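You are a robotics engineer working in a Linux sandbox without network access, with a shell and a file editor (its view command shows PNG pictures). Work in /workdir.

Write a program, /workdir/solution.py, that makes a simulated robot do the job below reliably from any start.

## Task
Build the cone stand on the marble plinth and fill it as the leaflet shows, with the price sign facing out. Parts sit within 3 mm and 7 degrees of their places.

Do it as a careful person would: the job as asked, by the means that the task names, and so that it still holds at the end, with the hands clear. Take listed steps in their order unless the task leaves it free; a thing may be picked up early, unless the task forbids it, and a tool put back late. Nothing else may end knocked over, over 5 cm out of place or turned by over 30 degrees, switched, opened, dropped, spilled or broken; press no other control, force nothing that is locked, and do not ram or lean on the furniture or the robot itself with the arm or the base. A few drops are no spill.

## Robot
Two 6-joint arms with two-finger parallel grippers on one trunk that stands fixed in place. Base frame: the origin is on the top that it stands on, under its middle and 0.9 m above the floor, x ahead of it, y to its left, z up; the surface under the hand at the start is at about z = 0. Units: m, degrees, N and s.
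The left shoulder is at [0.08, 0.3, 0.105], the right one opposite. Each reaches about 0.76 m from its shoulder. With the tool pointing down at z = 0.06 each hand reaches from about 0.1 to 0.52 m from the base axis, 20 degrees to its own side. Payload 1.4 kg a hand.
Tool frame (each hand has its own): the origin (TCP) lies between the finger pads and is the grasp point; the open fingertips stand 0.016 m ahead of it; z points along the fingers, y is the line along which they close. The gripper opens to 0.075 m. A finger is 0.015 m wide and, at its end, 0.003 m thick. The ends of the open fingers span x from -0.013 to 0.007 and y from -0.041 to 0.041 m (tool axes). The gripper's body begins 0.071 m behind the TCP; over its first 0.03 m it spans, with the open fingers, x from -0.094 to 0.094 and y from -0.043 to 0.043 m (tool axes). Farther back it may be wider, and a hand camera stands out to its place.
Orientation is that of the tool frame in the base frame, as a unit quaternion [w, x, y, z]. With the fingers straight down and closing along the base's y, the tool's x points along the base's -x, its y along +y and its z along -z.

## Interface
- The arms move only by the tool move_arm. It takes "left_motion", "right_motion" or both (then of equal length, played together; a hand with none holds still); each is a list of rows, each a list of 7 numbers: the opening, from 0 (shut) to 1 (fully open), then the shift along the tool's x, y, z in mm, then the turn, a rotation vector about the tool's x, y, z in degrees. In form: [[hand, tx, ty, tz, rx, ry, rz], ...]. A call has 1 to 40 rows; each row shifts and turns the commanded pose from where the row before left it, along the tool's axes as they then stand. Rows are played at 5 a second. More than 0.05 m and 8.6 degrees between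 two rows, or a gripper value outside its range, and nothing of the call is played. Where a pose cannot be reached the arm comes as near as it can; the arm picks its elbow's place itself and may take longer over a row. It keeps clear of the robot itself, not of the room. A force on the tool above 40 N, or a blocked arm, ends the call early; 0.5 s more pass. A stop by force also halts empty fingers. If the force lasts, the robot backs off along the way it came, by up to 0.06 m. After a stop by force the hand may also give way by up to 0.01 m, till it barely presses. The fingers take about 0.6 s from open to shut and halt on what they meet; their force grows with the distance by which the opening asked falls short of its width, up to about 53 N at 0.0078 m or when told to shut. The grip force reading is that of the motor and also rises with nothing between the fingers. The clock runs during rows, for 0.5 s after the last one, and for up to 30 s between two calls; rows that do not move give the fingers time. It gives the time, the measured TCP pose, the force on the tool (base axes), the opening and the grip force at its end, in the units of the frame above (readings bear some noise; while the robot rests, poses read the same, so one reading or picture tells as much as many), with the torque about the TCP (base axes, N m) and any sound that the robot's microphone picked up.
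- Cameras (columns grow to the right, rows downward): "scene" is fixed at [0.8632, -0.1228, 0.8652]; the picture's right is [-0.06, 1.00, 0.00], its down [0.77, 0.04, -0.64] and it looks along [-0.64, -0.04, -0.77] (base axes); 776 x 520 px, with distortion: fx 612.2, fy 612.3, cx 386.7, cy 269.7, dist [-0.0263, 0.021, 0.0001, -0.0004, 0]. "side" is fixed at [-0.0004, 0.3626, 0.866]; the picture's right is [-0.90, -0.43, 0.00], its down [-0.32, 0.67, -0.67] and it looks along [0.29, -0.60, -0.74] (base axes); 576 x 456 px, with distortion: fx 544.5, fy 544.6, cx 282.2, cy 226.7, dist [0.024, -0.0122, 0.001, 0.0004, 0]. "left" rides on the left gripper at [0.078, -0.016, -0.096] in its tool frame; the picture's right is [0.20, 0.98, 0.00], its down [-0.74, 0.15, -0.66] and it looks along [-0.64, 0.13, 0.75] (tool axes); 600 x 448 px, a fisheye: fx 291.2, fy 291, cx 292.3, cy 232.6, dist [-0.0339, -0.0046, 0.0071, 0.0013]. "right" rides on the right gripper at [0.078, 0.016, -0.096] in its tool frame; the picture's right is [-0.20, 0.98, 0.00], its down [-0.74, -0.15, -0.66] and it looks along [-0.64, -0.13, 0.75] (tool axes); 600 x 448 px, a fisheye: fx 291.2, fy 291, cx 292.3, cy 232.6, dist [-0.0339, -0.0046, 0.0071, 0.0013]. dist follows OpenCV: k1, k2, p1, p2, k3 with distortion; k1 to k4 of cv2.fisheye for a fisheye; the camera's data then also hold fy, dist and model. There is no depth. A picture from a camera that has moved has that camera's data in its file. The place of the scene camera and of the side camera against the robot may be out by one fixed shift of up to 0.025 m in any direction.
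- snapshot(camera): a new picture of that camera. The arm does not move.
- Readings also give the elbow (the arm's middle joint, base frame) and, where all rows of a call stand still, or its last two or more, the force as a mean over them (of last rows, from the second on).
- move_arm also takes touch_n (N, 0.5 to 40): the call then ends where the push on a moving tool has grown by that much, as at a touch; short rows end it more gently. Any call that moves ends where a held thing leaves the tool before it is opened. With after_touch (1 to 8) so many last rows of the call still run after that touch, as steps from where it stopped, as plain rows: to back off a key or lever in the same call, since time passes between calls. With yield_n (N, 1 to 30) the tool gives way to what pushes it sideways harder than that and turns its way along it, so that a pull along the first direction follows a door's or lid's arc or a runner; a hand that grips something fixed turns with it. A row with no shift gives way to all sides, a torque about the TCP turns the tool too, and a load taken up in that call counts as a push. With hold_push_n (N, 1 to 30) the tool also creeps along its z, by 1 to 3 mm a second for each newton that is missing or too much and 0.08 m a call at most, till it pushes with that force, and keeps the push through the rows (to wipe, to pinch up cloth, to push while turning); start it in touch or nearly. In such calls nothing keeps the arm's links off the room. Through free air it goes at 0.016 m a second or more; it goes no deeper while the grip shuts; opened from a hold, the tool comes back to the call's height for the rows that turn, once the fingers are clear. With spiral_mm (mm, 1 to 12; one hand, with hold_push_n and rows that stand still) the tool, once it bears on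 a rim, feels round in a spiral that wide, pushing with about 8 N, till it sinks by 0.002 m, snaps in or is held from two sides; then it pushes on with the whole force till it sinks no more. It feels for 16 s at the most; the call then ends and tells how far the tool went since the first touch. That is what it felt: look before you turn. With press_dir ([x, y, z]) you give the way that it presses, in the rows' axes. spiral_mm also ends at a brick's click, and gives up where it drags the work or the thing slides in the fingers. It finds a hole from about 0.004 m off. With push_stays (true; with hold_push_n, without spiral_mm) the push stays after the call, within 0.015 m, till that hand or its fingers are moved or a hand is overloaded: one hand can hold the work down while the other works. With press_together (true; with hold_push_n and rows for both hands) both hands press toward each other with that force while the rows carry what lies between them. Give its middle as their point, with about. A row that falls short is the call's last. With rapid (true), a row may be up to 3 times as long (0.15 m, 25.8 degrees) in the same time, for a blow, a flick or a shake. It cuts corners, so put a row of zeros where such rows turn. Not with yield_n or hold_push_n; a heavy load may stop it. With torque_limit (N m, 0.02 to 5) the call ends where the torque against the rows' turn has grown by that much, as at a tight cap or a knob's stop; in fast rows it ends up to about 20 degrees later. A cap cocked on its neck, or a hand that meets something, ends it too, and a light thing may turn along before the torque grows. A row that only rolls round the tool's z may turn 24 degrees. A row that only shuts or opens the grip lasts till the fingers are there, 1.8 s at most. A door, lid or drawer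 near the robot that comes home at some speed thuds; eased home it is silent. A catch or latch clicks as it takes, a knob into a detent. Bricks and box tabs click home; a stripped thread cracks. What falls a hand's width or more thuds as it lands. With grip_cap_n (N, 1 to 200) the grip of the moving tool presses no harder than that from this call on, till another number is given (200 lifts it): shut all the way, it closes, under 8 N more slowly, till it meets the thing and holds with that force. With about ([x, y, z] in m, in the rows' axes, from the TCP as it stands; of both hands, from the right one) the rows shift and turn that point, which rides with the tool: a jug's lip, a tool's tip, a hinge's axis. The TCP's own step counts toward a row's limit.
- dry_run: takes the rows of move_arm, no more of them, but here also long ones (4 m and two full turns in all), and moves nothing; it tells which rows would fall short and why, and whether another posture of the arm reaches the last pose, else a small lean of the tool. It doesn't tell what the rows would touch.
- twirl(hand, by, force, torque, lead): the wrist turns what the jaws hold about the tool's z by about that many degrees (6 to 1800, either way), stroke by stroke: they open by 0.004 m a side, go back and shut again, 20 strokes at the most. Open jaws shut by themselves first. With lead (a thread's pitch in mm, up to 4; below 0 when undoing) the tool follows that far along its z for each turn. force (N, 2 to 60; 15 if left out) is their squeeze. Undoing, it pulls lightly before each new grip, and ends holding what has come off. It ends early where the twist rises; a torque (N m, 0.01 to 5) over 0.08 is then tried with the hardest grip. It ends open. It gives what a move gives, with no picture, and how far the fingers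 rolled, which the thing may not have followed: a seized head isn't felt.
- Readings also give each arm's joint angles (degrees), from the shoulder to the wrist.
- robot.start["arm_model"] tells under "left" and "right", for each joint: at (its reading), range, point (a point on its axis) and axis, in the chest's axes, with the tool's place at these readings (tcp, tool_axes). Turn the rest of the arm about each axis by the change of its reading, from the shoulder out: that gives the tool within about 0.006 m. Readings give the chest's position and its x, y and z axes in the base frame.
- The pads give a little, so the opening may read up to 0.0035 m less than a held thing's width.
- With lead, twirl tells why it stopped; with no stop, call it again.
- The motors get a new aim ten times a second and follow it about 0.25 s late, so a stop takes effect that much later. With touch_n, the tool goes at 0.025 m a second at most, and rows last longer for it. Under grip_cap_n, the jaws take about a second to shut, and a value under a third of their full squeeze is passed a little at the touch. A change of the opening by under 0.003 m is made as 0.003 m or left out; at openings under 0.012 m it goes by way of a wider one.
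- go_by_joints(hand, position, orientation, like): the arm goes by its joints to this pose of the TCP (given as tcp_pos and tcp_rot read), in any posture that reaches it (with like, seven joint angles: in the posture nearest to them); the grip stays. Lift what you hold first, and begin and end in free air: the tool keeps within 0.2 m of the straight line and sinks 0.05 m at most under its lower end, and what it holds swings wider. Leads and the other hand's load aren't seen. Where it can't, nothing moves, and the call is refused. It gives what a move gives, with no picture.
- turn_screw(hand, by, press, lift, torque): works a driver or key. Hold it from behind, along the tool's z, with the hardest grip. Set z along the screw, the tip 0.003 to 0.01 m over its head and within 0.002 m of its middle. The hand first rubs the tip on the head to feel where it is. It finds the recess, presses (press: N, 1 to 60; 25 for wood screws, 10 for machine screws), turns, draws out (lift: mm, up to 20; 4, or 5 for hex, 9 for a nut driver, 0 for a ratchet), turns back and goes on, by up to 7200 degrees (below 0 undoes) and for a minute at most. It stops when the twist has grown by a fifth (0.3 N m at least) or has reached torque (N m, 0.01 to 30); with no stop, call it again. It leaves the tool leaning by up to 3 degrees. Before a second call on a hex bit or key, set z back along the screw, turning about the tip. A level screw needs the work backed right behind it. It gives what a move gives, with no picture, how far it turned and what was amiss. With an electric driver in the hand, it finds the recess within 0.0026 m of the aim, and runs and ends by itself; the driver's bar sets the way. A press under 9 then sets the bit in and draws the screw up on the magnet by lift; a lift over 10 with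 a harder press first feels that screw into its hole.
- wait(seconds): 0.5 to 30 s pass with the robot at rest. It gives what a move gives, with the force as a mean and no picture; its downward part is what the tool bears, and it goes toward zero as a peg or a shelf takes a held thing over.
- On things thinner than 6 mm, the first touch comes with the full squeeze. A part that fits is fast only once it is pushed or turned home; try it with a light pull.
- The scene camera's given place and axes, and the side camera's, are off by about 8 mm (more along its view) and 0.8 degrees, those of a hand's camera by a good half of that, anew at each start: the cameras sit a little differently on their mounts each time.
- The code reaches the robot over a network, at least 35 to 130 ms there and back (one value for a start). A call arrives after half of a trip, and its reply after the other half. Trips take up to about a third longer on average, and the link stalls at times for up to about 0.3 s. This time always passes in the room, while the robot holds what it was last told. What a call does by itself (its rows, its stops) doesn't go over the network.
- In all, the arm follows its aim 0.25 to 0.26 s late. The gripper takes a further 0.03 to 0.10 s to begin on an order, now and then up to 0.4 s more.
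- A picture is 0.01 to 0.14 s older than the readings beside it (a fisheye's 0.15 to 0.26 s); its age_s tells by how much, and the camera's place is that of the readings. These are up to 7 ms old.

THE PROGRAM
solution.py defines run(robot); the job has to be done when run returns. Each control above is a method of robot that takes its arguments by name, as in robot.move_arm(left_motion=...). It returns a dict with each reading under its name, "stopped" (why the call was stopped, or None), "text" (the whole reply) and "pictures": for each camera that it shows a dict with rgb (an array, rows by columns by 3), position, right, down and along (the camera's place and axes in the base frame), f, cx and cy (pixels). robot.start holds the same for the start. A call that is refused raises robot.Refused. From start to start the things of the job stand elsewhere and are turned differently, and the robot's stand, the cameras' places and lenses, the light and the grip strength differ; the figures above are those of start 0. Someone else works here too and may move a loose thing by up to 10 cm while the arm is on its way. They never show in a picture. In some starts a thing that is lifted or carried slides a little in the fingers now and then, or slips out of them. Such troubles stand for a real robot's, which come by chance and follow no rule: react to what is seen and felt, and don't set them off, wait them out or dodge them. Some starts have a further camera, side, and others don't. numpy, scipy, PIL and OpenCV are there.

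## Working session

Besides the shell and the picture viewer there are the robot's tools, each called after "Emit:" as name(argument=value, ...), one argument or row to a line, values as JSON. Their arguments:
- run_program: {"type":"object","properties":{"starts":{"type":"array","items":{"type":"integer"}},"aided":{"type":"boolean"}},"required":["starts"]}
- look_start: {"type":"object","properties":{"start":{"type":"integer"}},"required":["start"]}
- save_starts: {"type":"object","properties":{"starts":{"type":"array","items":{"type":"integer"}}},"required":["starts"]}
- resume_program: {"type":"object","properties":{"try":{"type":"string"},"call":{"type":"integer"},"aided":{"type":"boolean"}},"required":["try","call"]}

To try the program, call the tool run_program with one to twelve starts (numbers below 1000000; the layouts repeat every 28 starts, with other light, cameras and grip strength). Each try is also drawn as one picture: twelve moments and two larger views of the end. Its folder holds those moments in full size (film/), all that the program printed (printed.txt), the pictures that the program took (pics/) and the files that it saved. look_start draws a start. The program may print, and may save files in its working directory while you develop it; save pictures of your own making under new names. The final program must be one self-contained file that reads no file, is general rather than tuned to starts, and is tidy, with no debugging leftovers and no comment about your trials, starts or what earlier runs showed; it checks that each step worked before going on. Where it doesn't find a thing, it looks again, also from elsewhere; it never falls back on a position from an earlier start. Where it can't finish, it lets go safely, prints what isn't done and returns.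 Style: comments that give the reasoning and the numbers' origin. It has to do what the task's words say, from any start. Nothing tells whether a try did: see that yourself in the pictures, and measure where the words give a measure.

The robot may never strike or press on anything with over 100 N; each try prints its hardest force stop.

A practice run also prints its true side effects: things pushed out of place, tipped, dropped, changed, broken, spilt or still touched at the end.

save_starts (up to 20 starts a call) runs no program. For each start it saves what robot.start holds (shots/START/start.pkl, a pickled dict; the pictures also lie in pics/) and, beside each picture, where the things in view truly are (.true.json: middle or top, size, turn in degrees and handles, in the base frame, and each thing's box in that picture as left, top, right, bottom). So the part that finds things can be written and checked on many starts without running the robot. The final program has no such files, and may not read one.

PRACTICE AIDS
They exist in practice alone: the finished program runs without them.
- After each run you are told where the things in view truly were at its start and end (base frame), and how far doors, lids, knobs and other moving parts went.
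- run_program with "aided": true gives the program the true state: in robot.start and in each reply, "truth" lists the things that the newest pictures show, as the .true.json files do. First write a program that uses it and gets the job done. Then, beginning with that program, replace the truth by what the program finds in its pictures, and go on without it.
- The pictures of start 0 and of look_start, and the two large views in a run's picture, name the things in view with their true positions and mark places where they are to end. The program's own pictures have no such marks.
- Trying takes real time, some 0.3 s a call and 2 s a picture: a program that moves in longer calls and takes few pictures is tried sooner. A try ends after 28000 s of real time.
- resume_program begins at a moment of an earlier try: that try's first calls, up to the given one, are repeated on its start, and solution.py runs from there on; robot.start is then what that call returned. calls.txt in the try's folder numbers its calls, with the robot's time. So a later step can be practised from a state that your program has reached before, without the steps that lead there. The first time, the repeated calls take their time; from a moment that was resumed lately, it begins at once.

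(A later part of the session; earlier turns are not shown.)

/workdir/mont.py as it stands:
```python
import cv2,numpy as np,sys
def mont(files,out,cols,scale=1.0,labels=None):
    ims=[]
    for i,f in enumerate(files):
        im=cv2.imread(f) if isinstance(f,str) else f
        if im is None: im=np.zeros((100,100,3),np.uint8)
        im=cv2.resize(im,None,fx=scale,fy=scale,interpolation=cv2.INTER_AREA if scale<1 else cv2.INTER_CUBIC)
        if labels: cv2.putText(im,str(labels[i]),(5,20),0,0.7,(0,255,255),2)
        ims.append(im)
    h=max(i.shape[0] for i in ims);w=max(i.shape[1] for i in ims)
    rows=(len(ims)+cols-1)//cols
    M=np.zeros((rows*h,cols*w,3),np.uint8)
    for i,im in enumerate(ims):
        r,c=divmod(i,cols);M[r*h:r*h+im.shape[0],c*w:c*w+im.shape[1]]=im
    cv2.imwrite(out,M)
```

View /workdir/v/m0.png

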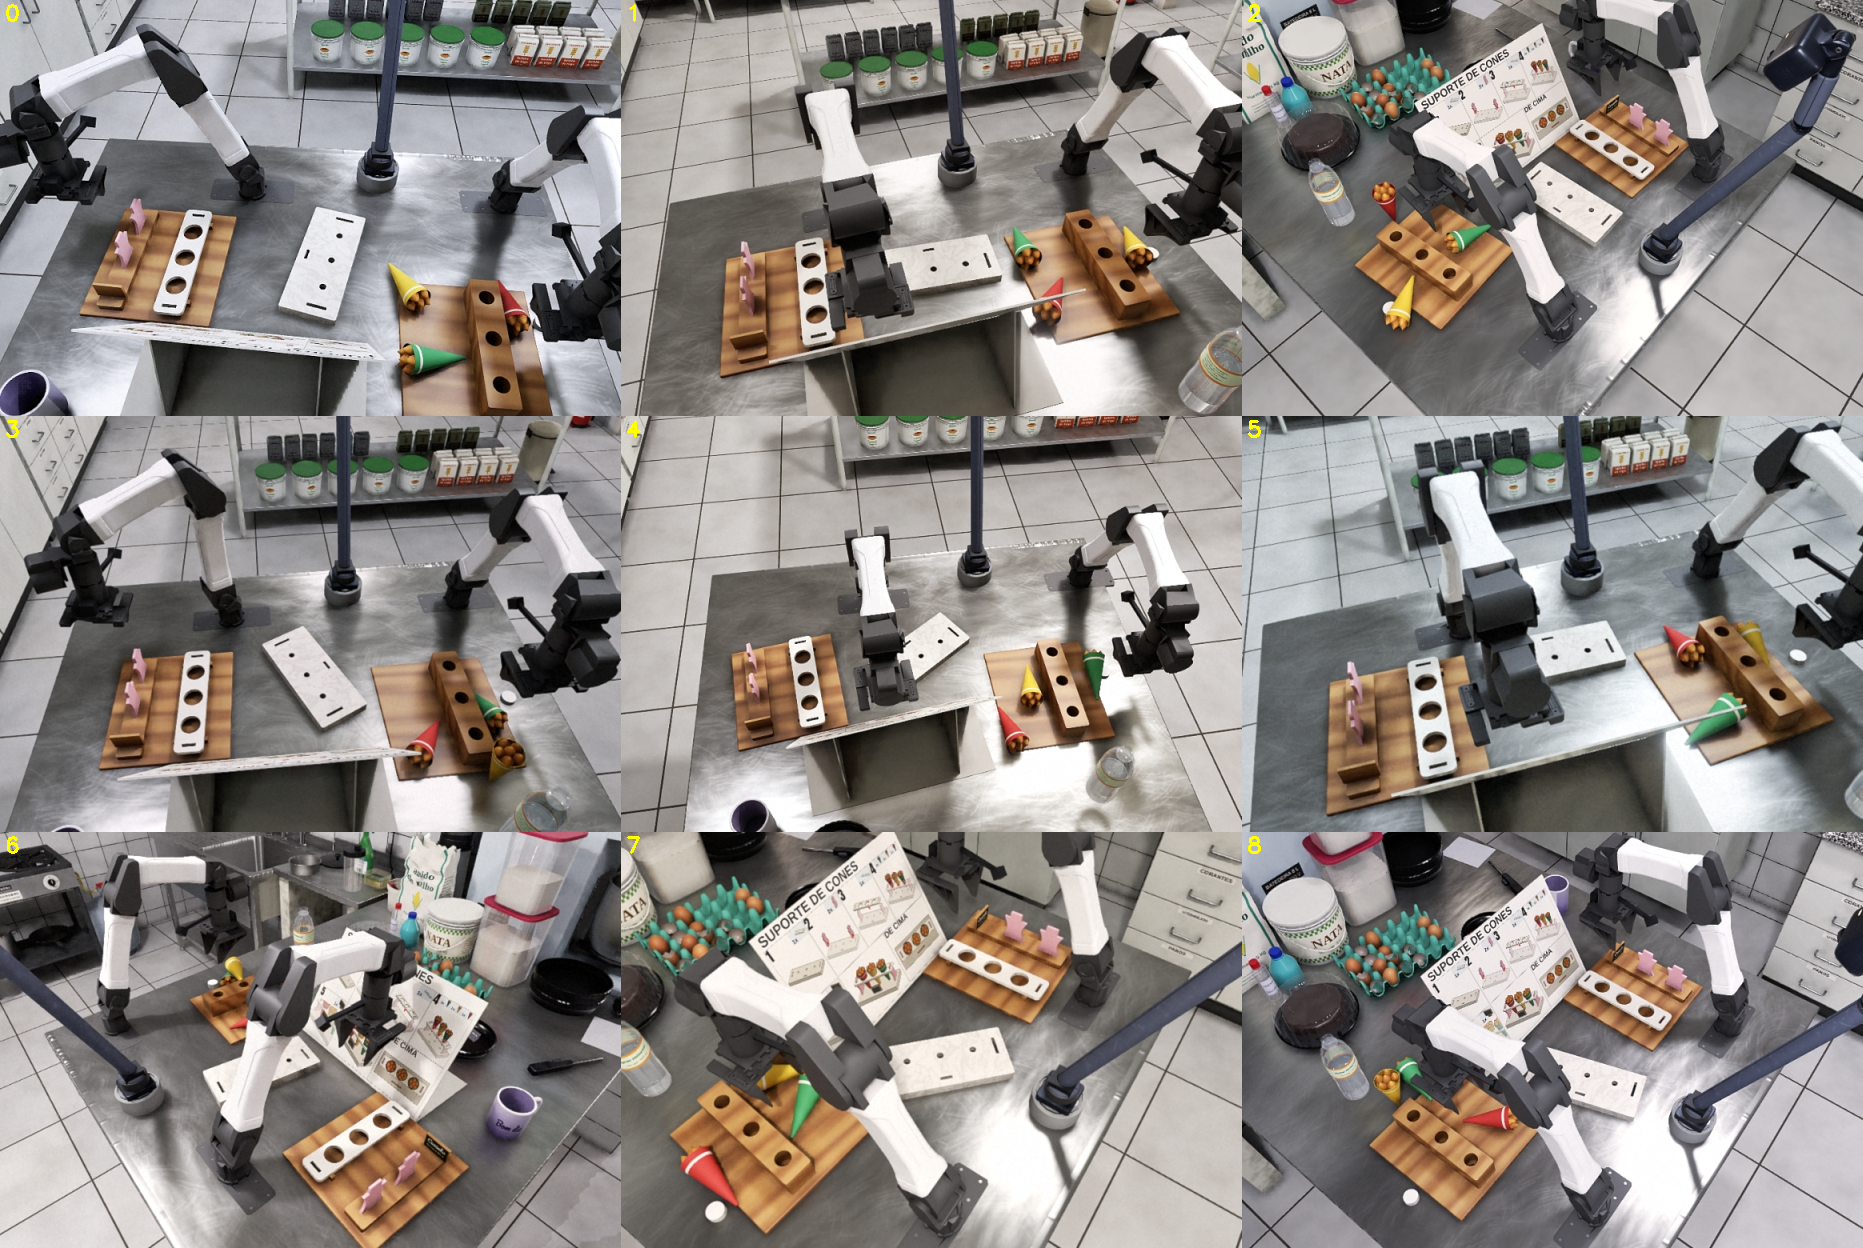

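View /workdir/v/m1.png

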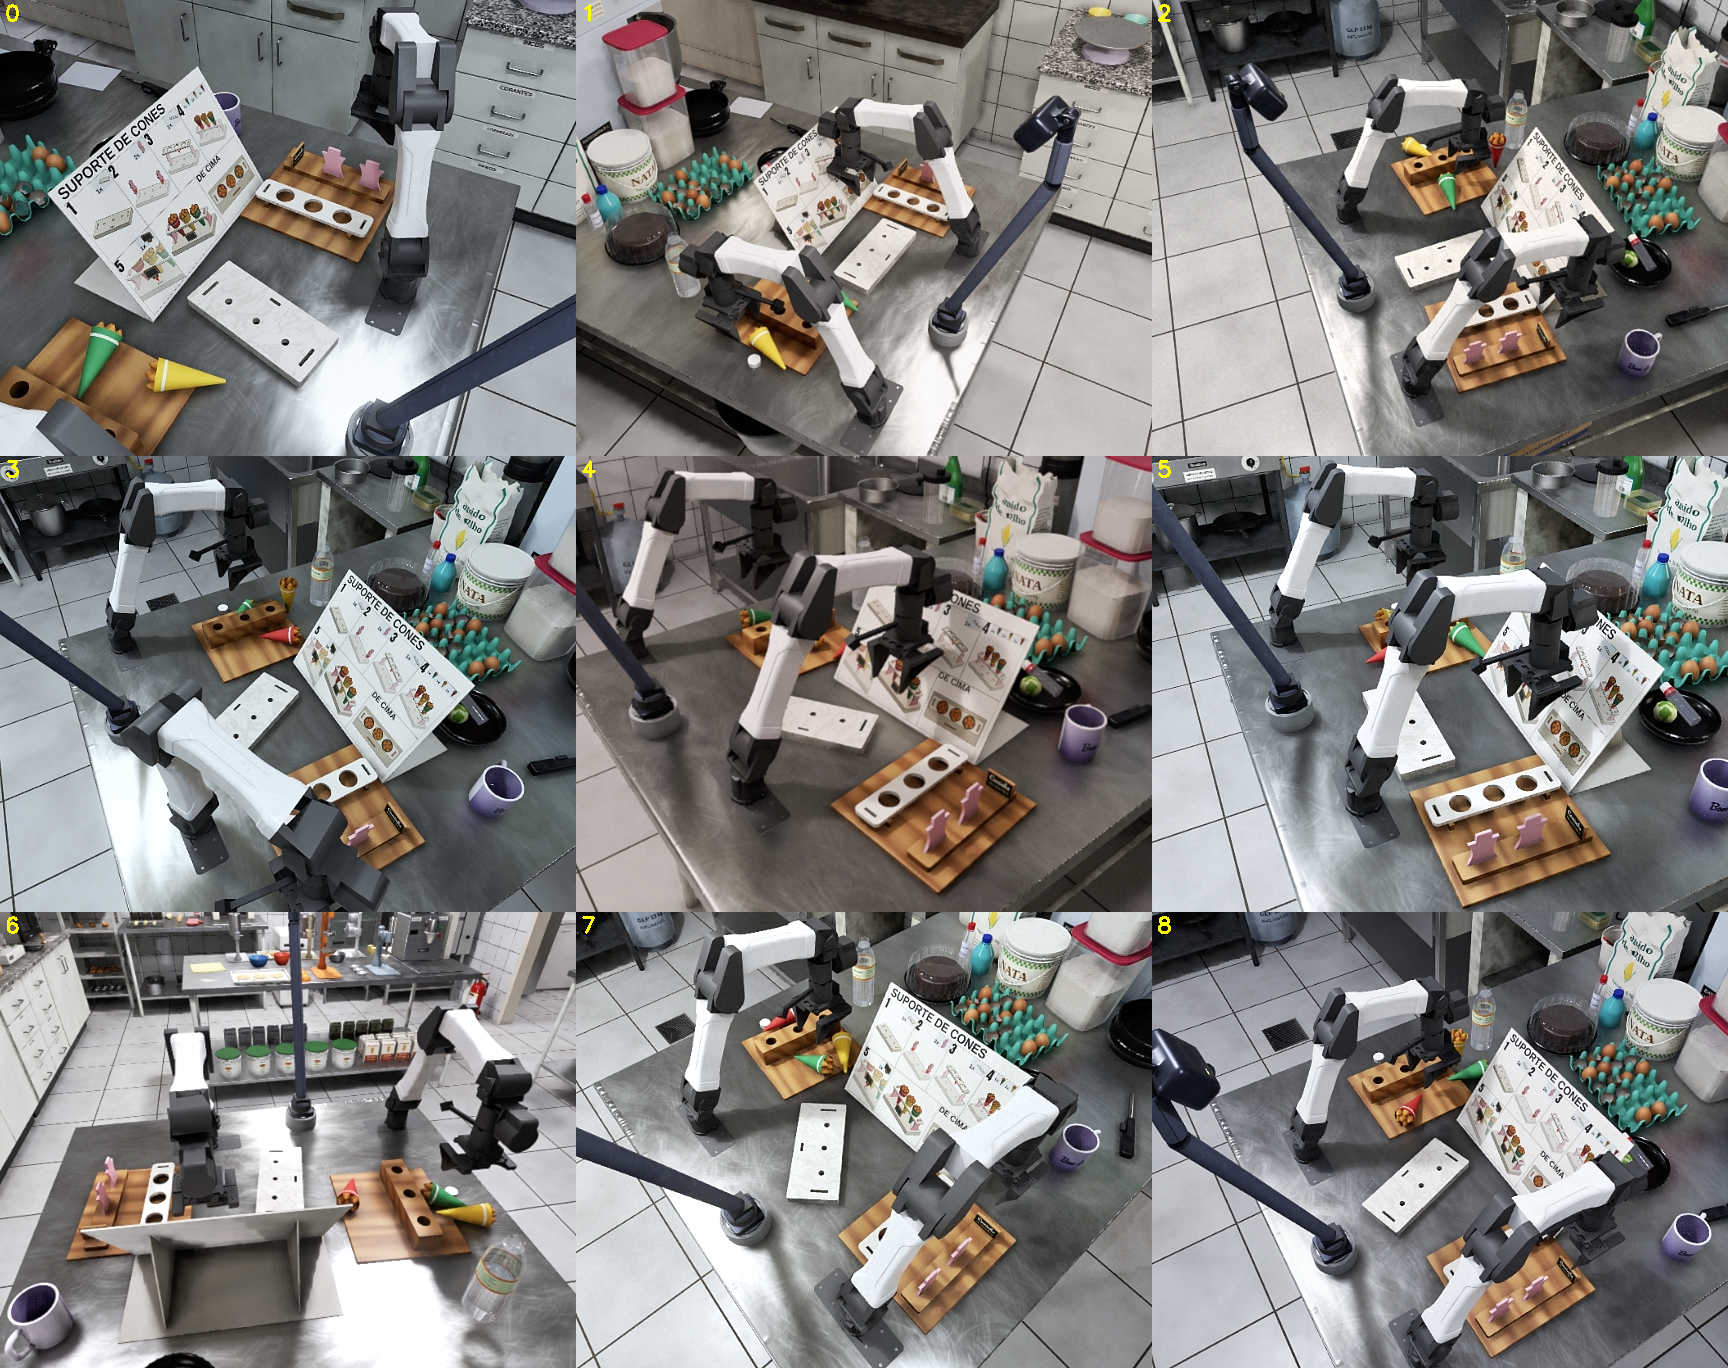

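```bash
cd /workdir; cat > tr.py <<'E'
import json,glob,sys,pickle,numpy as np
def truth(s):
    out={}
    for f in sorted(glob.glob(f'shots/{s}/pics/*.true.json')):
        seen={}
        for t in json.load(open(f))['things']:
            n=t['name']; seen[n]=seen.get(n,0)+1
            out.setdefault(n+('' if seen[n]==1 else str(seen[n])),t)
    return out
if __name__=='__main__':
  for s in range(40):
    T=truth(s); d=pickle.load(open(f'shots/{s}/start.pkl','rb'))
    f=lambda n:'%s(%4d,%4d,%2d|%4d,%2d)'%(n[:3],*(np.array(T[n]['centre'])*1000),T[n]['yaw'],T[n]['tilt']) if n in T else n[:3]+'?'
    g=lambda n:'%s(%4d,%4d|%4d)'%(n[-11:-8] if 'board' in n else n[:3],*(np.array(T[n]['centre'][:2])*1000),T[n]['yaw']) if n in T else n[:3]+'?'
    print('%2d'%s,*[g(n) for n in ['marble plinth','wooden parts board','wooden cone board','leaflet']],*[f(n) for n in ['red snack cone','yellow snack cone','green snack cone']], 'side' in d['pictures'])
E
python3 tr.py; python3 - <<'E'
import pickle,numpy as np
from tr import truth
names={}
for s in range(40):
    d=pickle.load(open(f'shots/{s}/start.pkl','rb'))
    print(s,d['left_tcp_pos'],d['right_tcp_pos'],d['chest position'],d['pictures']['scene']['position'],d['pictures']['scene']['rgb'].shape,d['pictures']['scene']['f'],d['pictures']['left']['rgb'].shape,d['pictures']['left']['f'],d['pictures']['left']['model'])
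    for n,t in truth(s).items(): names.setdefault(n,set()).add(tuple(t['size']))
print(names)
E
```

```text
 0 mar( 265,-119| -13) par( 286,-460| -92)  co( 447, 159| -92) lea? red( 357, 244,27|-139,78) yel( 322,  45,27| 119,77) gre( 478,  83,27|-173,78) True
 1 mar( 283,-149| -95) par( 277,-443| -92)  co( 386, 154| -92) lea( 520,-225| -92) red( 436,  51,27|  43,78) yel( 360, 276,27|  67,78) gre( 293,  49,27|  80,78) True
 2 mar( 270,  27|-178) par( 289,-233| -92)  co( 401, 360| -85) lea( 534, -17| -92) red( 567, 350,67|-168, 0) yel( 355, 488,27|-146,89) gre( 374, 267,27|-150,78) True
 3 mar( 274,-114|-155) par( 319,-428| -91)  co( 403, 155| -90) lea? red( 474,  98,27|  50,78) yel( 560, 205,67| -66, 0) gre( 407, 235,27| 101,78) True
 4 mar( 264,-202| -56) par( 316,-537| -83)  co( 420, 101| -89) lea( 525,-285| -83) red( 510, -17,27| 111,78) yel( 402,  60,27|  81,78) gre( 396, 231,27| -88,79) True
 5 mar( 211,-150| -94) par( 276,-456| -94)  co( 393, 140| -89) lea( 527,-248| -94) red( 279,  99,27|  88,78) yel( 353, 229,27| -95,78) gre( 471,  52,27|-166,78) True
 6 mar( 269,-114| 169) par( 288,-475| -93)  co( 412, 142| -94) lea( 537,-263| -93) red( 354,  48,27|  64,78) yel( 468, 297,23| -23,85) gre( 421, 274,27| -33,77) True
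 7 mar( 231,  47|-133) par( 275,-276| -89)  co( 411, 348| -96) lea( 506, -46| -89) red( 422, 475,27|  59,78) yel( 475, 252,27| 143,78) gre( 389, 277,27|  22,78) True
 8 mar( 253,  62|-163) par( 313,-245| -90)  co( 403, 355| -90) lea( 549, -20| -90) red( 361, 276,27| -45,78) yel( 568, 371,67|-151, 0) gre( 571, 306,23|-104,85) True
 9 mar( 270, -95| 169) par( 295,-478| -92)  co( 384, 148| -95) lea? red( 294,  69,27|-128,78) yel( 490,  32,27| 177,77) gre( 410, 255,27|  71,78) True
10 mar( 248,-112|-151) par( 298,-501| -90)  co( 403, 155| -90) lea( 536,-278| -90) red( 549, 199,67| 158, 0) yel( 357,  95,27|  97,78) gre( 423,   6,24| -44,86) True
11 mar( 216,-120|  -1) par( 297,-466| -93)  co( 396, 150| -90) lea? red( 260, 104,27|  27,78) yel( 455,  59,27| 159,78) gre( 388, 249,27|-116,78) True
12 mar( 241, -59| -21) par( 296,-375| -94)  co( 445, 244| -94) lea? red( 560, 349,27|-126,78) yel( 369, 162,27|-159,78) gre( 464, 174,27|  70,78) True
13 mar( 271,-113| -25) par( 305,-427| -90)  co( 403, 155| -90) lea( 540,-200| -90) red( 543,  82,27|  70,89) yel( 344, 285,27|  39,77) gre( 400,  95,27| 124,78) True
14 mar( 216,-107|   2) par( 284,-466| -95)  co( 409, 137| -94) lea( 540,-264| -95) red( 508, 235,27|  91,78) yel( 286, 229,27| 145,78) gre( 362,  81,27| -26,78) True
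15 mar( 170,-130| 175) par( 325,-460| -89)  co( 403, 155| -90) lea( 559,-232| -89) red( 270,  18,67| -57, 0) yel( 458,  89,27| 112,78) gre( 299,  92,27| -45,78) True
16 mar( 263,  10|   0) par( 289,-240| -94)  co( 404, 350| -89) lea( 540, -31| -94) red( 592, 249,22| -64,84) yel( 435, 278,27|  85,78) gre( 336, 256,27| 172,78) True
17 mar( 317,-141| -78) par( 278,-440| -93)  co( 403, 155| -90) lea( 526,-227| -93) red( 338,  51,27|-124,78) yel( 428, 255,27| 107,78) gre( 559, 222,67| 150, 0) True
18 mar( 183, -22| -87) par( 293,-459| -85)  co( 438, 159| -92) lea? red( 423, 286,27| -38,78) yel( 502, 269,27| 102,78) gre( 517, 112,27| -69,78) True
19 mar( 356,-200| -93) par( 318,-520| -88)  co( 403, 105| -90) lea( 546,-286| -88) red( 397, -33,24| -85,81) yel( 420,  88,27|  87,78) gre( 233, 286,17| -66,78) True
20 mar( 269,-136| 177) par( 284,-461| -94)  co( 370, 133| -81) lea( 538,-255| -94) red( 434, -16,23|  -6,85) yel( 277, -12,27|  40,78) gre( 581, 146,17| 127,78) True
21 mar( 338, 160|-104) par( 308,-143| -91)  co( 403, 455| -90) lea( 549,  77| -91) red( 549, 376,26|-127,77) yel( 304, 389,27| -71,78) gre( 546, 518,27|-140,78) True
22 mar( 203, -48| 127) par( 328,-380| -85)  co( 441, 253| -89) lea( 545,-137| -85) red( 486, 389,26| 152,89) yel( 396, 364,27|  79,78) gre( 464, 193,27|  -6,78) True
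23 mar( 219,  35|  12) par( 281,-260| -87)  co( 403, 355| -90) lea( 507, -24| -87) red( 480, 250,27|  83,78) yel( 560, 367,17|-170,78) gre( 361, 279,27| 165,78) True
24 mar( 298,-150| 123) par( 309,-447| -90)  co( 391, 153| -90) lea( 544,-220| -90) red( 348, 340,17|  56,78) yel( 307, 104,27|-121,78) gre( 555, 169,67|-164, 0) True
25 mar( 268,-144|-143) par( 314,-486| -90)  co( 403, 155| -90) lea? red( 568, 118,67| -61, 0) yel( 438, 125,27|  94,78) gre( 287,  76,27|  -6,78) True
26 mar( 215,  41|  -3) par( 267,-256| -94)  co( 414, 381| -88) lea( 518, -48| -94) red( 519, 335,27| 103,78) yel( 532, 475,27|-112,77) gre( 316, 486,27|-117,78) True
27 mar( 280,-171| 178) par( 306,-446| -91)  co( 403, 155| -90) lea( 546,-225| -91) red( 526,  85,27| -26,78) yel( 374,  92,27| 162,78) gre( 272, 145,77| 162, 0) True
28 mar( 265,-119| -13) par( 286,-460| -92)  co( 447, 159| -92) lea? red( 357, 244,27|-139,78) yel( 322,  45,27| 119,77) gre( 478,  83,27|-173,78) True
29 mar( 283,-149| -95) par( 277,-443| -92)  co( 386, 154| -92) lea( 520,-225| -92) red( 436,  51,27|  43,78) yel( 360, 276,27|  67,78) gre( 293,  49,27|  80,78) True
30 mar( 270,  27|-178) par( 289,-233| -92)  co( 401, 360| -85) lea( 534, -17| -92) red( 567, 350,67|-168, 0) yel( 355, 488,27|-146,89) gre( 374, 267,27|-150,78) True
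31 mar( 274,-114|-155) par( 319,-428| -91)  co( 403, 155| -90) lea? red( 474,  98,27|  50,78) yel( 560, 205,67| -66, 0) gre( 407, 235,27| 101,78) True
32 mar( 264,-202| -56) par( 316,-537| -83)  co( 420, 101| -89) lea( 525,-285| -83) red( 510, -17,27| 111,78) yel( 402,  60,27|  81,78) gre( 396, 231,27| -88,79) True
33 mar( 211,-150| -94) par( 276,-456| -94)  co( 393, 140| -89) lea( 527,-248| -94) red( 279,  99,27|  88,78) yel( 353, 229,27| -95,78) gre( 471,  52,27|-166,78) True
34 mar( 269,-114| 169) par( 288,-475| -93)  co( 412, 142| -94) lea( 537,-263| -93) red( 354,  48,27|  64,78) yel( 468, 297,23| -23,85) gre( 421, 274,27| -33,77) True
35 mar( 231,  47|-133) par( 275,-276| -89)  co( 411, 348| -96) lea( 506, -46| -89) red( 422, 475,27|  59,78) yel( 475, 252,27| 143,78) gre( 389, 277,27|  22,78) True
36 mar( 253,  62|-163) par( 313,-245| -90)  co( 403, 355| -90) lea( 549, -20| -90) red( 361, 276,27| -45,78) yel( 568, 371,67|-151, 0) gre( 571, 306,23|-104,85) True
37 mar( 270, -95| 169) par( 295,-478| -92)  co( 384, 148| -95) lea? red( 294,  69,27|-128,78) yel( 490,  32,27| 177,77) gre( 410, 255,27|  71,78) True
38 mar( 248,-112|-151) par( 298,-501| -90)  co( 403, 155| -90) lea( 536,-278| -90) red( 549, 199,67| 158, 0) yel( 357,  95,27|  97,78) gre( 423,   6,24| -44,86) True
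39 mar( 216,-120|  -1) par( 297,-466| -93)  co( 396, 150| -90) lea? red( 260, 104,27|  27,78) yel( 455,  59,27| 159,78) gre( 388, 249,27|-116,78) True
0 [0.3978, 0.2965, 0.1053] [0.1885, -0.6283, 0.1211] [-0.0, -0.0001, 0.105] [ 0.8632 -0.1228  0.8652] (520, 776, 3) 612.2 (448, 600, 3) 291.2 fisheye
1 [0.3959, 0.2968, 0.1167] [0.3966, -0.2969, 0.1217] [-0.0001, 0.0001, 0.105] [ 0.8916 -0.3112  0.7839] (520, 776, 3) 601.0 (448, 600, 3) 291.2 fisheye
2 [0.3964, 0.2985, 0.1118] [0.3981, -0.2965, 0.1208] [0.0001, -0.0001, 0.1051] [-0.2659  0.6913  1.1466] (520, 776, 3) 695.5 (448, 600, 3) 291.2 fisheye
3 [0.3972, 0.2966, 0.1256] [0.1578, -0.5356, 0.1247] [-0.0001, 0.0002, 0.105] [ 0.8951 -0.1707  0.851 ] (520, 776, 3) 573.1 (448, 600, 3) 291.2 fisheye
4 [0.3979, 0.2965, 0.1172] [0.3963, -0.2968, 0.1218] [-0.0001, -0.0001, 0.1049] [ 1.0501 -0.3009  1.2217] (520, 776, 3) 695.5 (448, 600, 3) 291.2 fisheye
5 [0.3984, 0.2967, 0.1141] [0.3963, -0.2968, 0.1278] [0.0, 0.0001, 0.105] [ 0.8528 -0.3986  0.7619] (520, 776, 3) 641.7 (448, 600, 3) 291.2 fisheye
6 [0.3925, 0.2966, 0.1178] [0.397, -0.2964, 0.1224] [-0.0, -0.0001, 0.1051] [-0.1201 -0.7257  0.7383] (520, 776, 3) 512.1 (448, 600, 3) 291.2 fisheye
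7 [0.398, 0.2968, 0.1157] [0.3966, -0.2964, 0.1219] [-0.0001, 0.0, 0.1051] [-0.0747  0.5399  0.8863] (520, 776, 3) 648.6 (448, 600, 3) 291.2 fisheye
8 [0.3969, 0.2967, 0.1172] [0.3966, -0.2965, 0.122] [0.0001, 0.0, 0.105] [-0.0971  0.6431  1.1688] (520, 776, 3) 695.5 (448, 600, 3) 291.2 fisheye
9 [0.3973, 0.2967, 0.1164] [0.1885, -0.6276, 0.1208] [-0.0001, -0.0, 0.105] [-0.0689  0.2553  0.909 ] (520, 776, 3) 592.0 (448, 600, 3) 291.2 fisheye
10 [0.3964, 0.2963, 0.1171] [0.3968, -0.297, 0.1219] [-0.0001, 0.0, 0.105] [ 1.033  -1.3089  1.1043] (520, 776, 3) 695.5 (448, 600, 3) 291.2 fisheye
11 [0.3968, 0.2962, 0.1279] [0.1877, -0.6274, 0.1212] [0.0001, -0.0001, 0.1049] [-0.3616  0.5499  1.0266] (520, 776, 3) 695.5 (448, 600, 3) 291.2 fisheye
12 [0.397, 0.2967, 0.1176] [0.1892, -0.6273, 0.1216] [0.0002, 0.0002, 0.1048] [-0.1544  0.577   0.6978] (520, 776, 3) 640.6 (448, 600, 3) 291.2 fisheye
13 [0.3965, 0.2967, 0.1111] [0.3979, -0.2969, 0.1208] [0.0001, 0.0001, 0.1051] [ 0.9002 -0.4648  0.772 ] (520, 776, 3) 669.8 (448, 600, 3) 291.2 fisheye
14 [0.3975, 0.2962, 0.1221] [0.3971, -0.2971, 0.1219] [-0.0001, -0.0001, 0.105] [ 0.8933 -0.3921  0.764 ] (520, 776, 3) 602.1 (448, 600, 3) 291.2 fisheye
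15 [0.3946, 0.2964, 0.1188] [0.3973, -0.2965, 0.1234] [0.0001, 0.0002, 0.1051] [ 0.7657 -0.3606  0.8744] (520, 776, 3) 573.6 (448, 600, 3) 291.2 fisheye
16 [0.3966, 0.2966, 0.1289] [0.3967, -0.2968, 0.1222] [-0.0001, -0.0001, 0.1049] [-0.4094  0.8808  1.275 ] (520, 776, 3) 695.5 (448, 600, 3) 291.2 fisheye
17 [0.3924, 0.2966, 0.1181] [0.3961, -0.2965, 0.1221] [0.0001, 0.0001, 0.105] [ 0.9344 -0.4952  0.7209] (520, 776, 3) 623.9 (448, 600, 3) 291.2 fisheye
18 [0.3973, 0.2969, 0.1171] [0.167, -0.5378, 0.1222] [0.0001, 0.0001, 0.105] [ 0.8235 -0.3349  0.88  ] (520, 776, 3) 551.4 (448, 600, 3) 291.2 fisheye
19 [0.3969, 0.2966, 0.117] [0.397, -0.2967, 0.1223] [0.0001, -0.0001, 0.105] [-0.149  -0.823   0.6467] (520, 776, 3) 546.2 (448, 600, 3) 291.2 fisheye
20 [0.3986, 0.2969, 0.1166] [0.3972, -0.2965, 0.122] [0.0001, -0.0001, 0.105] [ 1.0196 -0.3889  0.7208] (520, 776, 3) 672.0 (448, 600, 3) 291.2 fisheye
21 [0.397, 0.2964, 0.1252] [0.394, -0.2967, 0.1239] [0.0002, -0.0, 0.105] [ 0.8322 -0.153   0.8645] (520, 776, 3) 659.7 (448, 600, 3) 291.2 fisheye
22 [0.3955, 0.297, 0.1168] [0.397, -0.2965, 0.1223] [-0.0001, 0.0, 0.1049] [-0.1023 -0.5382  0.8689] (520, 776, 3) 660.3 (448, 600, 3) 291.2 fisheye
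23 [0.3965, 0.2968, 0.1124] [0.3979, -0.2966, 0.1209] [0.0, 0.0, 0.1051] [-0.3497  0.6164  1.1194] (520, 776, 3) 695.5 (448, 600, 3) 291.2 fisheye
24 [0.3977, 0.2967, 0.1091] [0.3965, -0.2965, 0.1224] [-0.0001, 0.0001, 0.105] [ 0.8998 -0.2399  0.887 ] (520, 776, 3) 642.5 (448, 600, 3) 291.2 fisheye
25 [0.3979, 0.2964, 0.1226] [0.1896, -0.6274, 0.1209] [-0.0, 0.0002, 0.1051] [-0.2105  0.331   1.2024] (520, 776, 3) 695.5 (448, 600, 3) 291.2 fisheye
26 [0.2742, 0.4617, 0.1162] [0.3969, -0.2966, 0.1218] [0.0001, 0.0002, 0.105] [-0.7995 -1.4157  1.2777] (520, 776, 3) 695.5 (448, 600, 3) 291.2 fisheye
27 [0.3966, 0.297, 0.117] [0.3967, -0.2967, 0.1223] [0.0001, -0.0001, 0.1049] [ 1.0389 -0.3159  1.1653] (520, 776, 3) 695.5 (448, 600, 3) 291.2 fisheye
28 [0.3979, 0.2964, 0.1055] [0.1887, -0.628, 0.1214] [-0.0001, -0.0, 0.1049] [ 0.7615 -0.3426  0.9233] (520, 776, 3) 695.5 (448, 600, 3) 291.2 fisheye
29 [0.396, 0.2969, 0.1167] [0.3966, -0.297, 0.1218] [0.0002, -0.0, 0.1048] [-0.109  -0.4702  0.9024] (520, 776, 3) 489.4 (448, 600, 3) 291.2 fisheye
30 [0.3968, 0.2985, 0.1119] [0.3982, -0.2967, 0.1209] [0.0, 0.0, 0.1052] [-0.1362 -0.4657  0.7275] (520, 776, 3) 691.4 (448, 600, 3) 291.2 fisheye
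31 [0.3969, 0.2967, 0.1251] [0.1578, -0.5356, 0.1242] [0.0, 0.0001, 0.105] [ 0.5287 -0.7672  0.7625] (520, 776, 3) 482.3 (448, 600, 3) 291.2 fisheye
32 [0.3981, 0.2966, 0.1175] [0.3966, -0.297, 0.1219] [0.0, 0.0001, 0.1049] [-0.1643 -0.2827  1.3805] (520, 776, 3) 695.5 (448, 600, 3) 291.2 fisheye
33 [0.3986, 0.2967, 0.1141] [0.3963, -0.2969, 0.1279] [-0.0, -0.0001, 0.1049] [ 0.8636 -0.5091  1.18  ] (520, 776, 3) 695.5 (448, 600, 3) 291.2 fisheye
34 [0.3927, 0.2967, 0.1176] [0.3972, -0.2966, 0.1221] [0.0, 0.0001, 0.105] [ 0.9909 -0.0155  0.7668] (520, 776, 3) 568.7 (448, 600, 3) 291.2 fisheye
35 [0.3977, 0.297, 0.1158] [0.3963, -0.2962, 0.1218] [-0.0002, 0.0002, 0.105] [-0.4302 -0.7559  0.8264] (520, 776, 3) 695.5 (448, 600, 3) 291.2 fisheye
36 [0.3966, 0.2964, 0.1172] [0.3963, -0.2967, 0.1222] [-0.0, 0.0001, 0.105] [0.0319 0.5366 0.8465] (520, 776, 3) 599.0 (448, 600, 3) 291.2 fisheye
37 [0.3973, 0.2965, 0.1165] [0.1887, -0.6277, 0.1209] [-0.0001, -0.0001, 0.1051] [-0.2459  0.395   0.6692] (520, 776, 3) 655.3 (448, 600, 3) 291.2 fisheye
38 [0.3968, 0.2964, 0.1171] [0.3967, -0.297, 0.122] [-0.0, 0.0, 0.1051] [ 0.0557 -0.8978  0.637 ] (520, 776, 3) 548.6 (448, 600, 3) 291.2 fisheye
39 [0.3969, 0.2963, 0.1278] [0.1876, -0.6272, 0.1212] [-0.0, -0.0002, 0.105] [-0.3642  0.6126  0.9672] (520, 776, 3) 695.5 (448, 600, 3) 291.2 fisheye
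{'marble plinth': {(0.27, 0.116, 0.022)}, 'pink upright': {(0.056, 0.006, 0.088)}, 'pink upright2': {(0.056, 0.006, 0.088)}, 'white holed shelf': {(0.26, 0.058, 0.008)}, 'price sign': {(0.058, 0.006, 0.052)}, 'red snack cone': {(0.056, 0.056, 0.133)}, 'yellow snack cone': {(0.056, 0.056, 0.133)}, 'green snack cone': {(0.056, 0.056, 0.133)}, 'water bottle cap': {(0.032, 0.032, 0.014)}, 'wooden cone board': {(0.26, 0.28, 0.06)}, 'wooden parts board': {(0.26, 0.28, 0.024)}, 'water bottle': {(0.065, 0.063, 0.212)}, 'purple mug': {(0.115, 0.076, 0.091)}, 'leaflet': {(0.42, 0.193, 0.265)}, 'small black dish': {(0.166, 0.162, 0.03)}, 'empty flavouring bottle': {(0.028, 0.028, 0.11)}, 'zested lime': {(0.049, 0.049, 0.047)}, 'gold crown topper': {(0.038, 0.038, 0.07)}, 'gas lighter': {(0.21, 0.03, 0.02)}}
```

```bash
cd /workdir; cat > geo.py <<'E'
import numpy as np,cv2
def proj(p,P):
    P=np.asarray(P,float); sh=P.shape[:-1]
    R=np.array([p['right'],p['down'],p['along']],float)
    c=(P.reshape(-1,3)-np.array(p['position']))@R.T
    k=np.array(p.get('dist',[0]*5),float)
    if p.get('model')=='fisheye':
        r=np.hypot(c[:,0],c[:,1])+1e-12; th=np.arctan2(r,c[:,2]); t2=th*th
        td=th*(1+t2*(k[0]+t2*(k[1]+t2*(k[2]+t2*k[3]))))
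        x=c[:,0]/r*td;y=c[:,1]/r*td
    else:
        x=c[:,0]/c[:,2];y=c[:,1]/c[:,2];r2=x*x+y*y
        g=1+r2*(k[0]+r2*(k[1]+r2*k[4]))
        x,y=x*g+2*k[2]*x*y+k[3]*(r2+2*x*x),y*g+k[2]*(r2+2*y*y)+2*k[3]*x*y
    return np.stack([p['f']*x+p['cx'],p.get('fy',p['f'])*y+p['cy']],-1).reshape(*sh,2)
def plane_view(p,o,u,v,w,h,res):
    a,b=np.meshgrid((np.arange(int(w/res))+.5)*res-w/2,(np.arange(int(h/res))+.5)*res-h/2)
    uv=proj(p,np.array(o)+a[...,None]*np.array(u)+b[...,None]*np.array(v)).astype(np.float32)
    return cv2.remap(p['rgb'],uv[...,0],uv[...,1],cv2.INTER_CUBIC)
E
python3 - <<'E'
import pickle,numpy as np,cv2
from tr import truth
from geo import *
from mont import mont
ims=[];lab=[]
for s,c in [(7,'scene'),(3,'side'),(8,'scene'),(2,'scene')]:
    d=pickle.load(open(f'shots/{s}/start.pkl','rb')); T=truth(s)
    if 'leaflet' not in T: print('no',s);continue
    L=T['leaflet']; y=np.radians(L['yaw']); u=np.array([np.cos(y),np.sin(y),0]); n=np.array([-u[1],u[0],0])
    a=np.radians(35)
    v=-(n*np.sin(a)+np.array([0,0,np.cos(a)]))
    im=plane_view(d['pictures'][c],L['centre'],u,v,0.5,0.4,0.0006)
    ims.append(im[...,::-1].copy());lab.append(s)
mont(ims,'v/m0.png',2,1,lab)
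E
```

```text
no 3
```

View /workdir/v/m0.png

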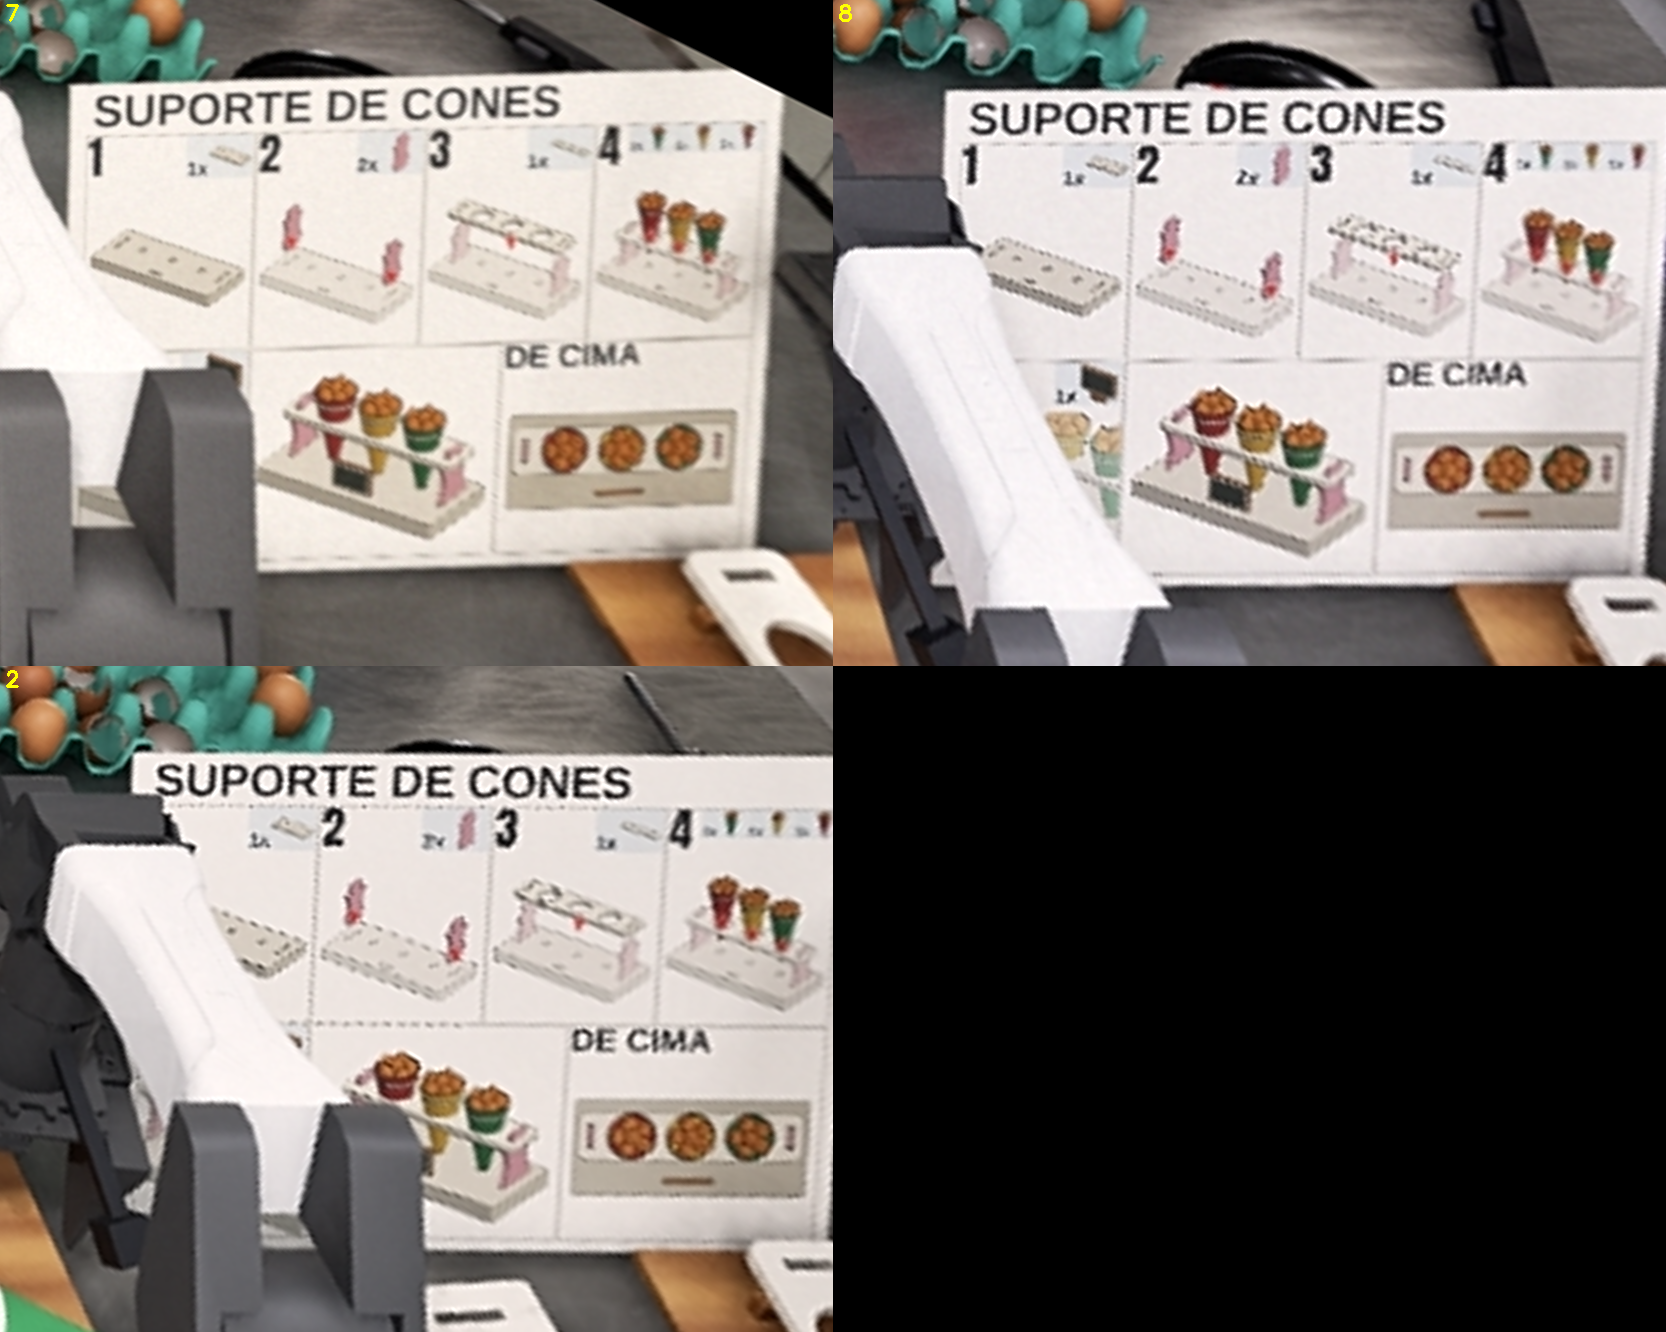

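```bash
cd /workdir; python3 - <<'E'
import pickle,numpy as np,cv2
from tr import truth
from geo import *
from mont import mont
ims=[];lab=[]
for s in range(28):
    T=truth(s)
    B=T['wooden parts board']
    yaw=B['yaw']; y=np.radians(yaw); u=np.array([np.cos(y),np.sin(y),0]); n=np.array([-u[1],u[0],0])
    c=np.array(B['centre'])-0.225*u+0.238*n; c[2]=0.133
    if 'leaflet' in T: print(s,np.round([(np.array(T['leaflet']['centre'])-B['centre'])@a for a in (u,n)],3),end='; ')
    a=np.radians(33)
    v=-(n*np.sin(a)+np.array([0,0,np.cos(a)])); nn=np.cross(u,v)
    best=[]
    for ss in (s,s+28):
        if ss>39: continue
        d=pickle.load(open(f'shots/{ss}/start.pkl','rb'))
        for cam in ('scene','side'):
            p=d['pictures'][cam]; w=p['position']-c
            if w@n<0:
                im=plane_view(p,c,u,v,0.46,0.34,0.0016)
                best.append(((im.min(2)>150).mean()*p['f']/np.linalg.norm(w)*abs(w@nn/np.linalg.norm(w))**.5,im))
    if best:
        im=max(best,key=lambda t:t[0])[1]
        ims.append(im[...,::-1].copy());lab.append(s)
mont(ims,'v/m0.png',6,1,lab)
E
cat shots/*/pics/000_scene.true.json | grep -o '"name": "gold crown[^}]*}' | head -5;  cat shots/*/pics/000_scene.true.json | grep -o '"name": "gas light[^}]*}' | head -3
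```

```text
1 [-0.226  0.235]; 2 [-0.224  0.237]; 4 [-0.225  0.238]; 5 [-0.225  0.236]; 6 [-0.225  0.238]; 7 [-0.226  0.235]; 8 [-0.225  0.236]; 10 [-0.223  0.238]; 13 [-0.227  0.235]; 14 [-0.224  0.237]; 15 [-0.224  0.238]; 16 [-0.226  0.236]; 17 [-0.226  0.237]; 19 [-0.226  0.236]; 20 [-0.223  0.239]; 21 [-0.224  0.237]; 22 [-0.223  0.237]; 23 [-0.224  0.238]; 24 [-0.227  0.235]; 26 [-0.225  0.236]; 27 [-0.225  0.236]; "name": "gold crown topper", "centre": [0.673, -0.225, -0.155], "size": [0.038, 0.038, 0.07], "yaw": -90.0, "tilt": 0, "foot_top_z": [-0.19, -0.12]}
"name": "gas lighter", "centre": [0.824, -0.341, 0.01], "size": [0.21, 0.03, 0.02], "yaw": 29.0, "tilt": 0, "foot_top_z": [0.0, 0.02], "box": [366, 99, 404, 110]}
"name": "gas lighter", "centre": [0.819, -0.369, 0.01], "size": [0.21, 0.03, 0.02], "yaw": -3.0, "tilt": 0, "foot_top_z": [0.0, 0.02]}
```

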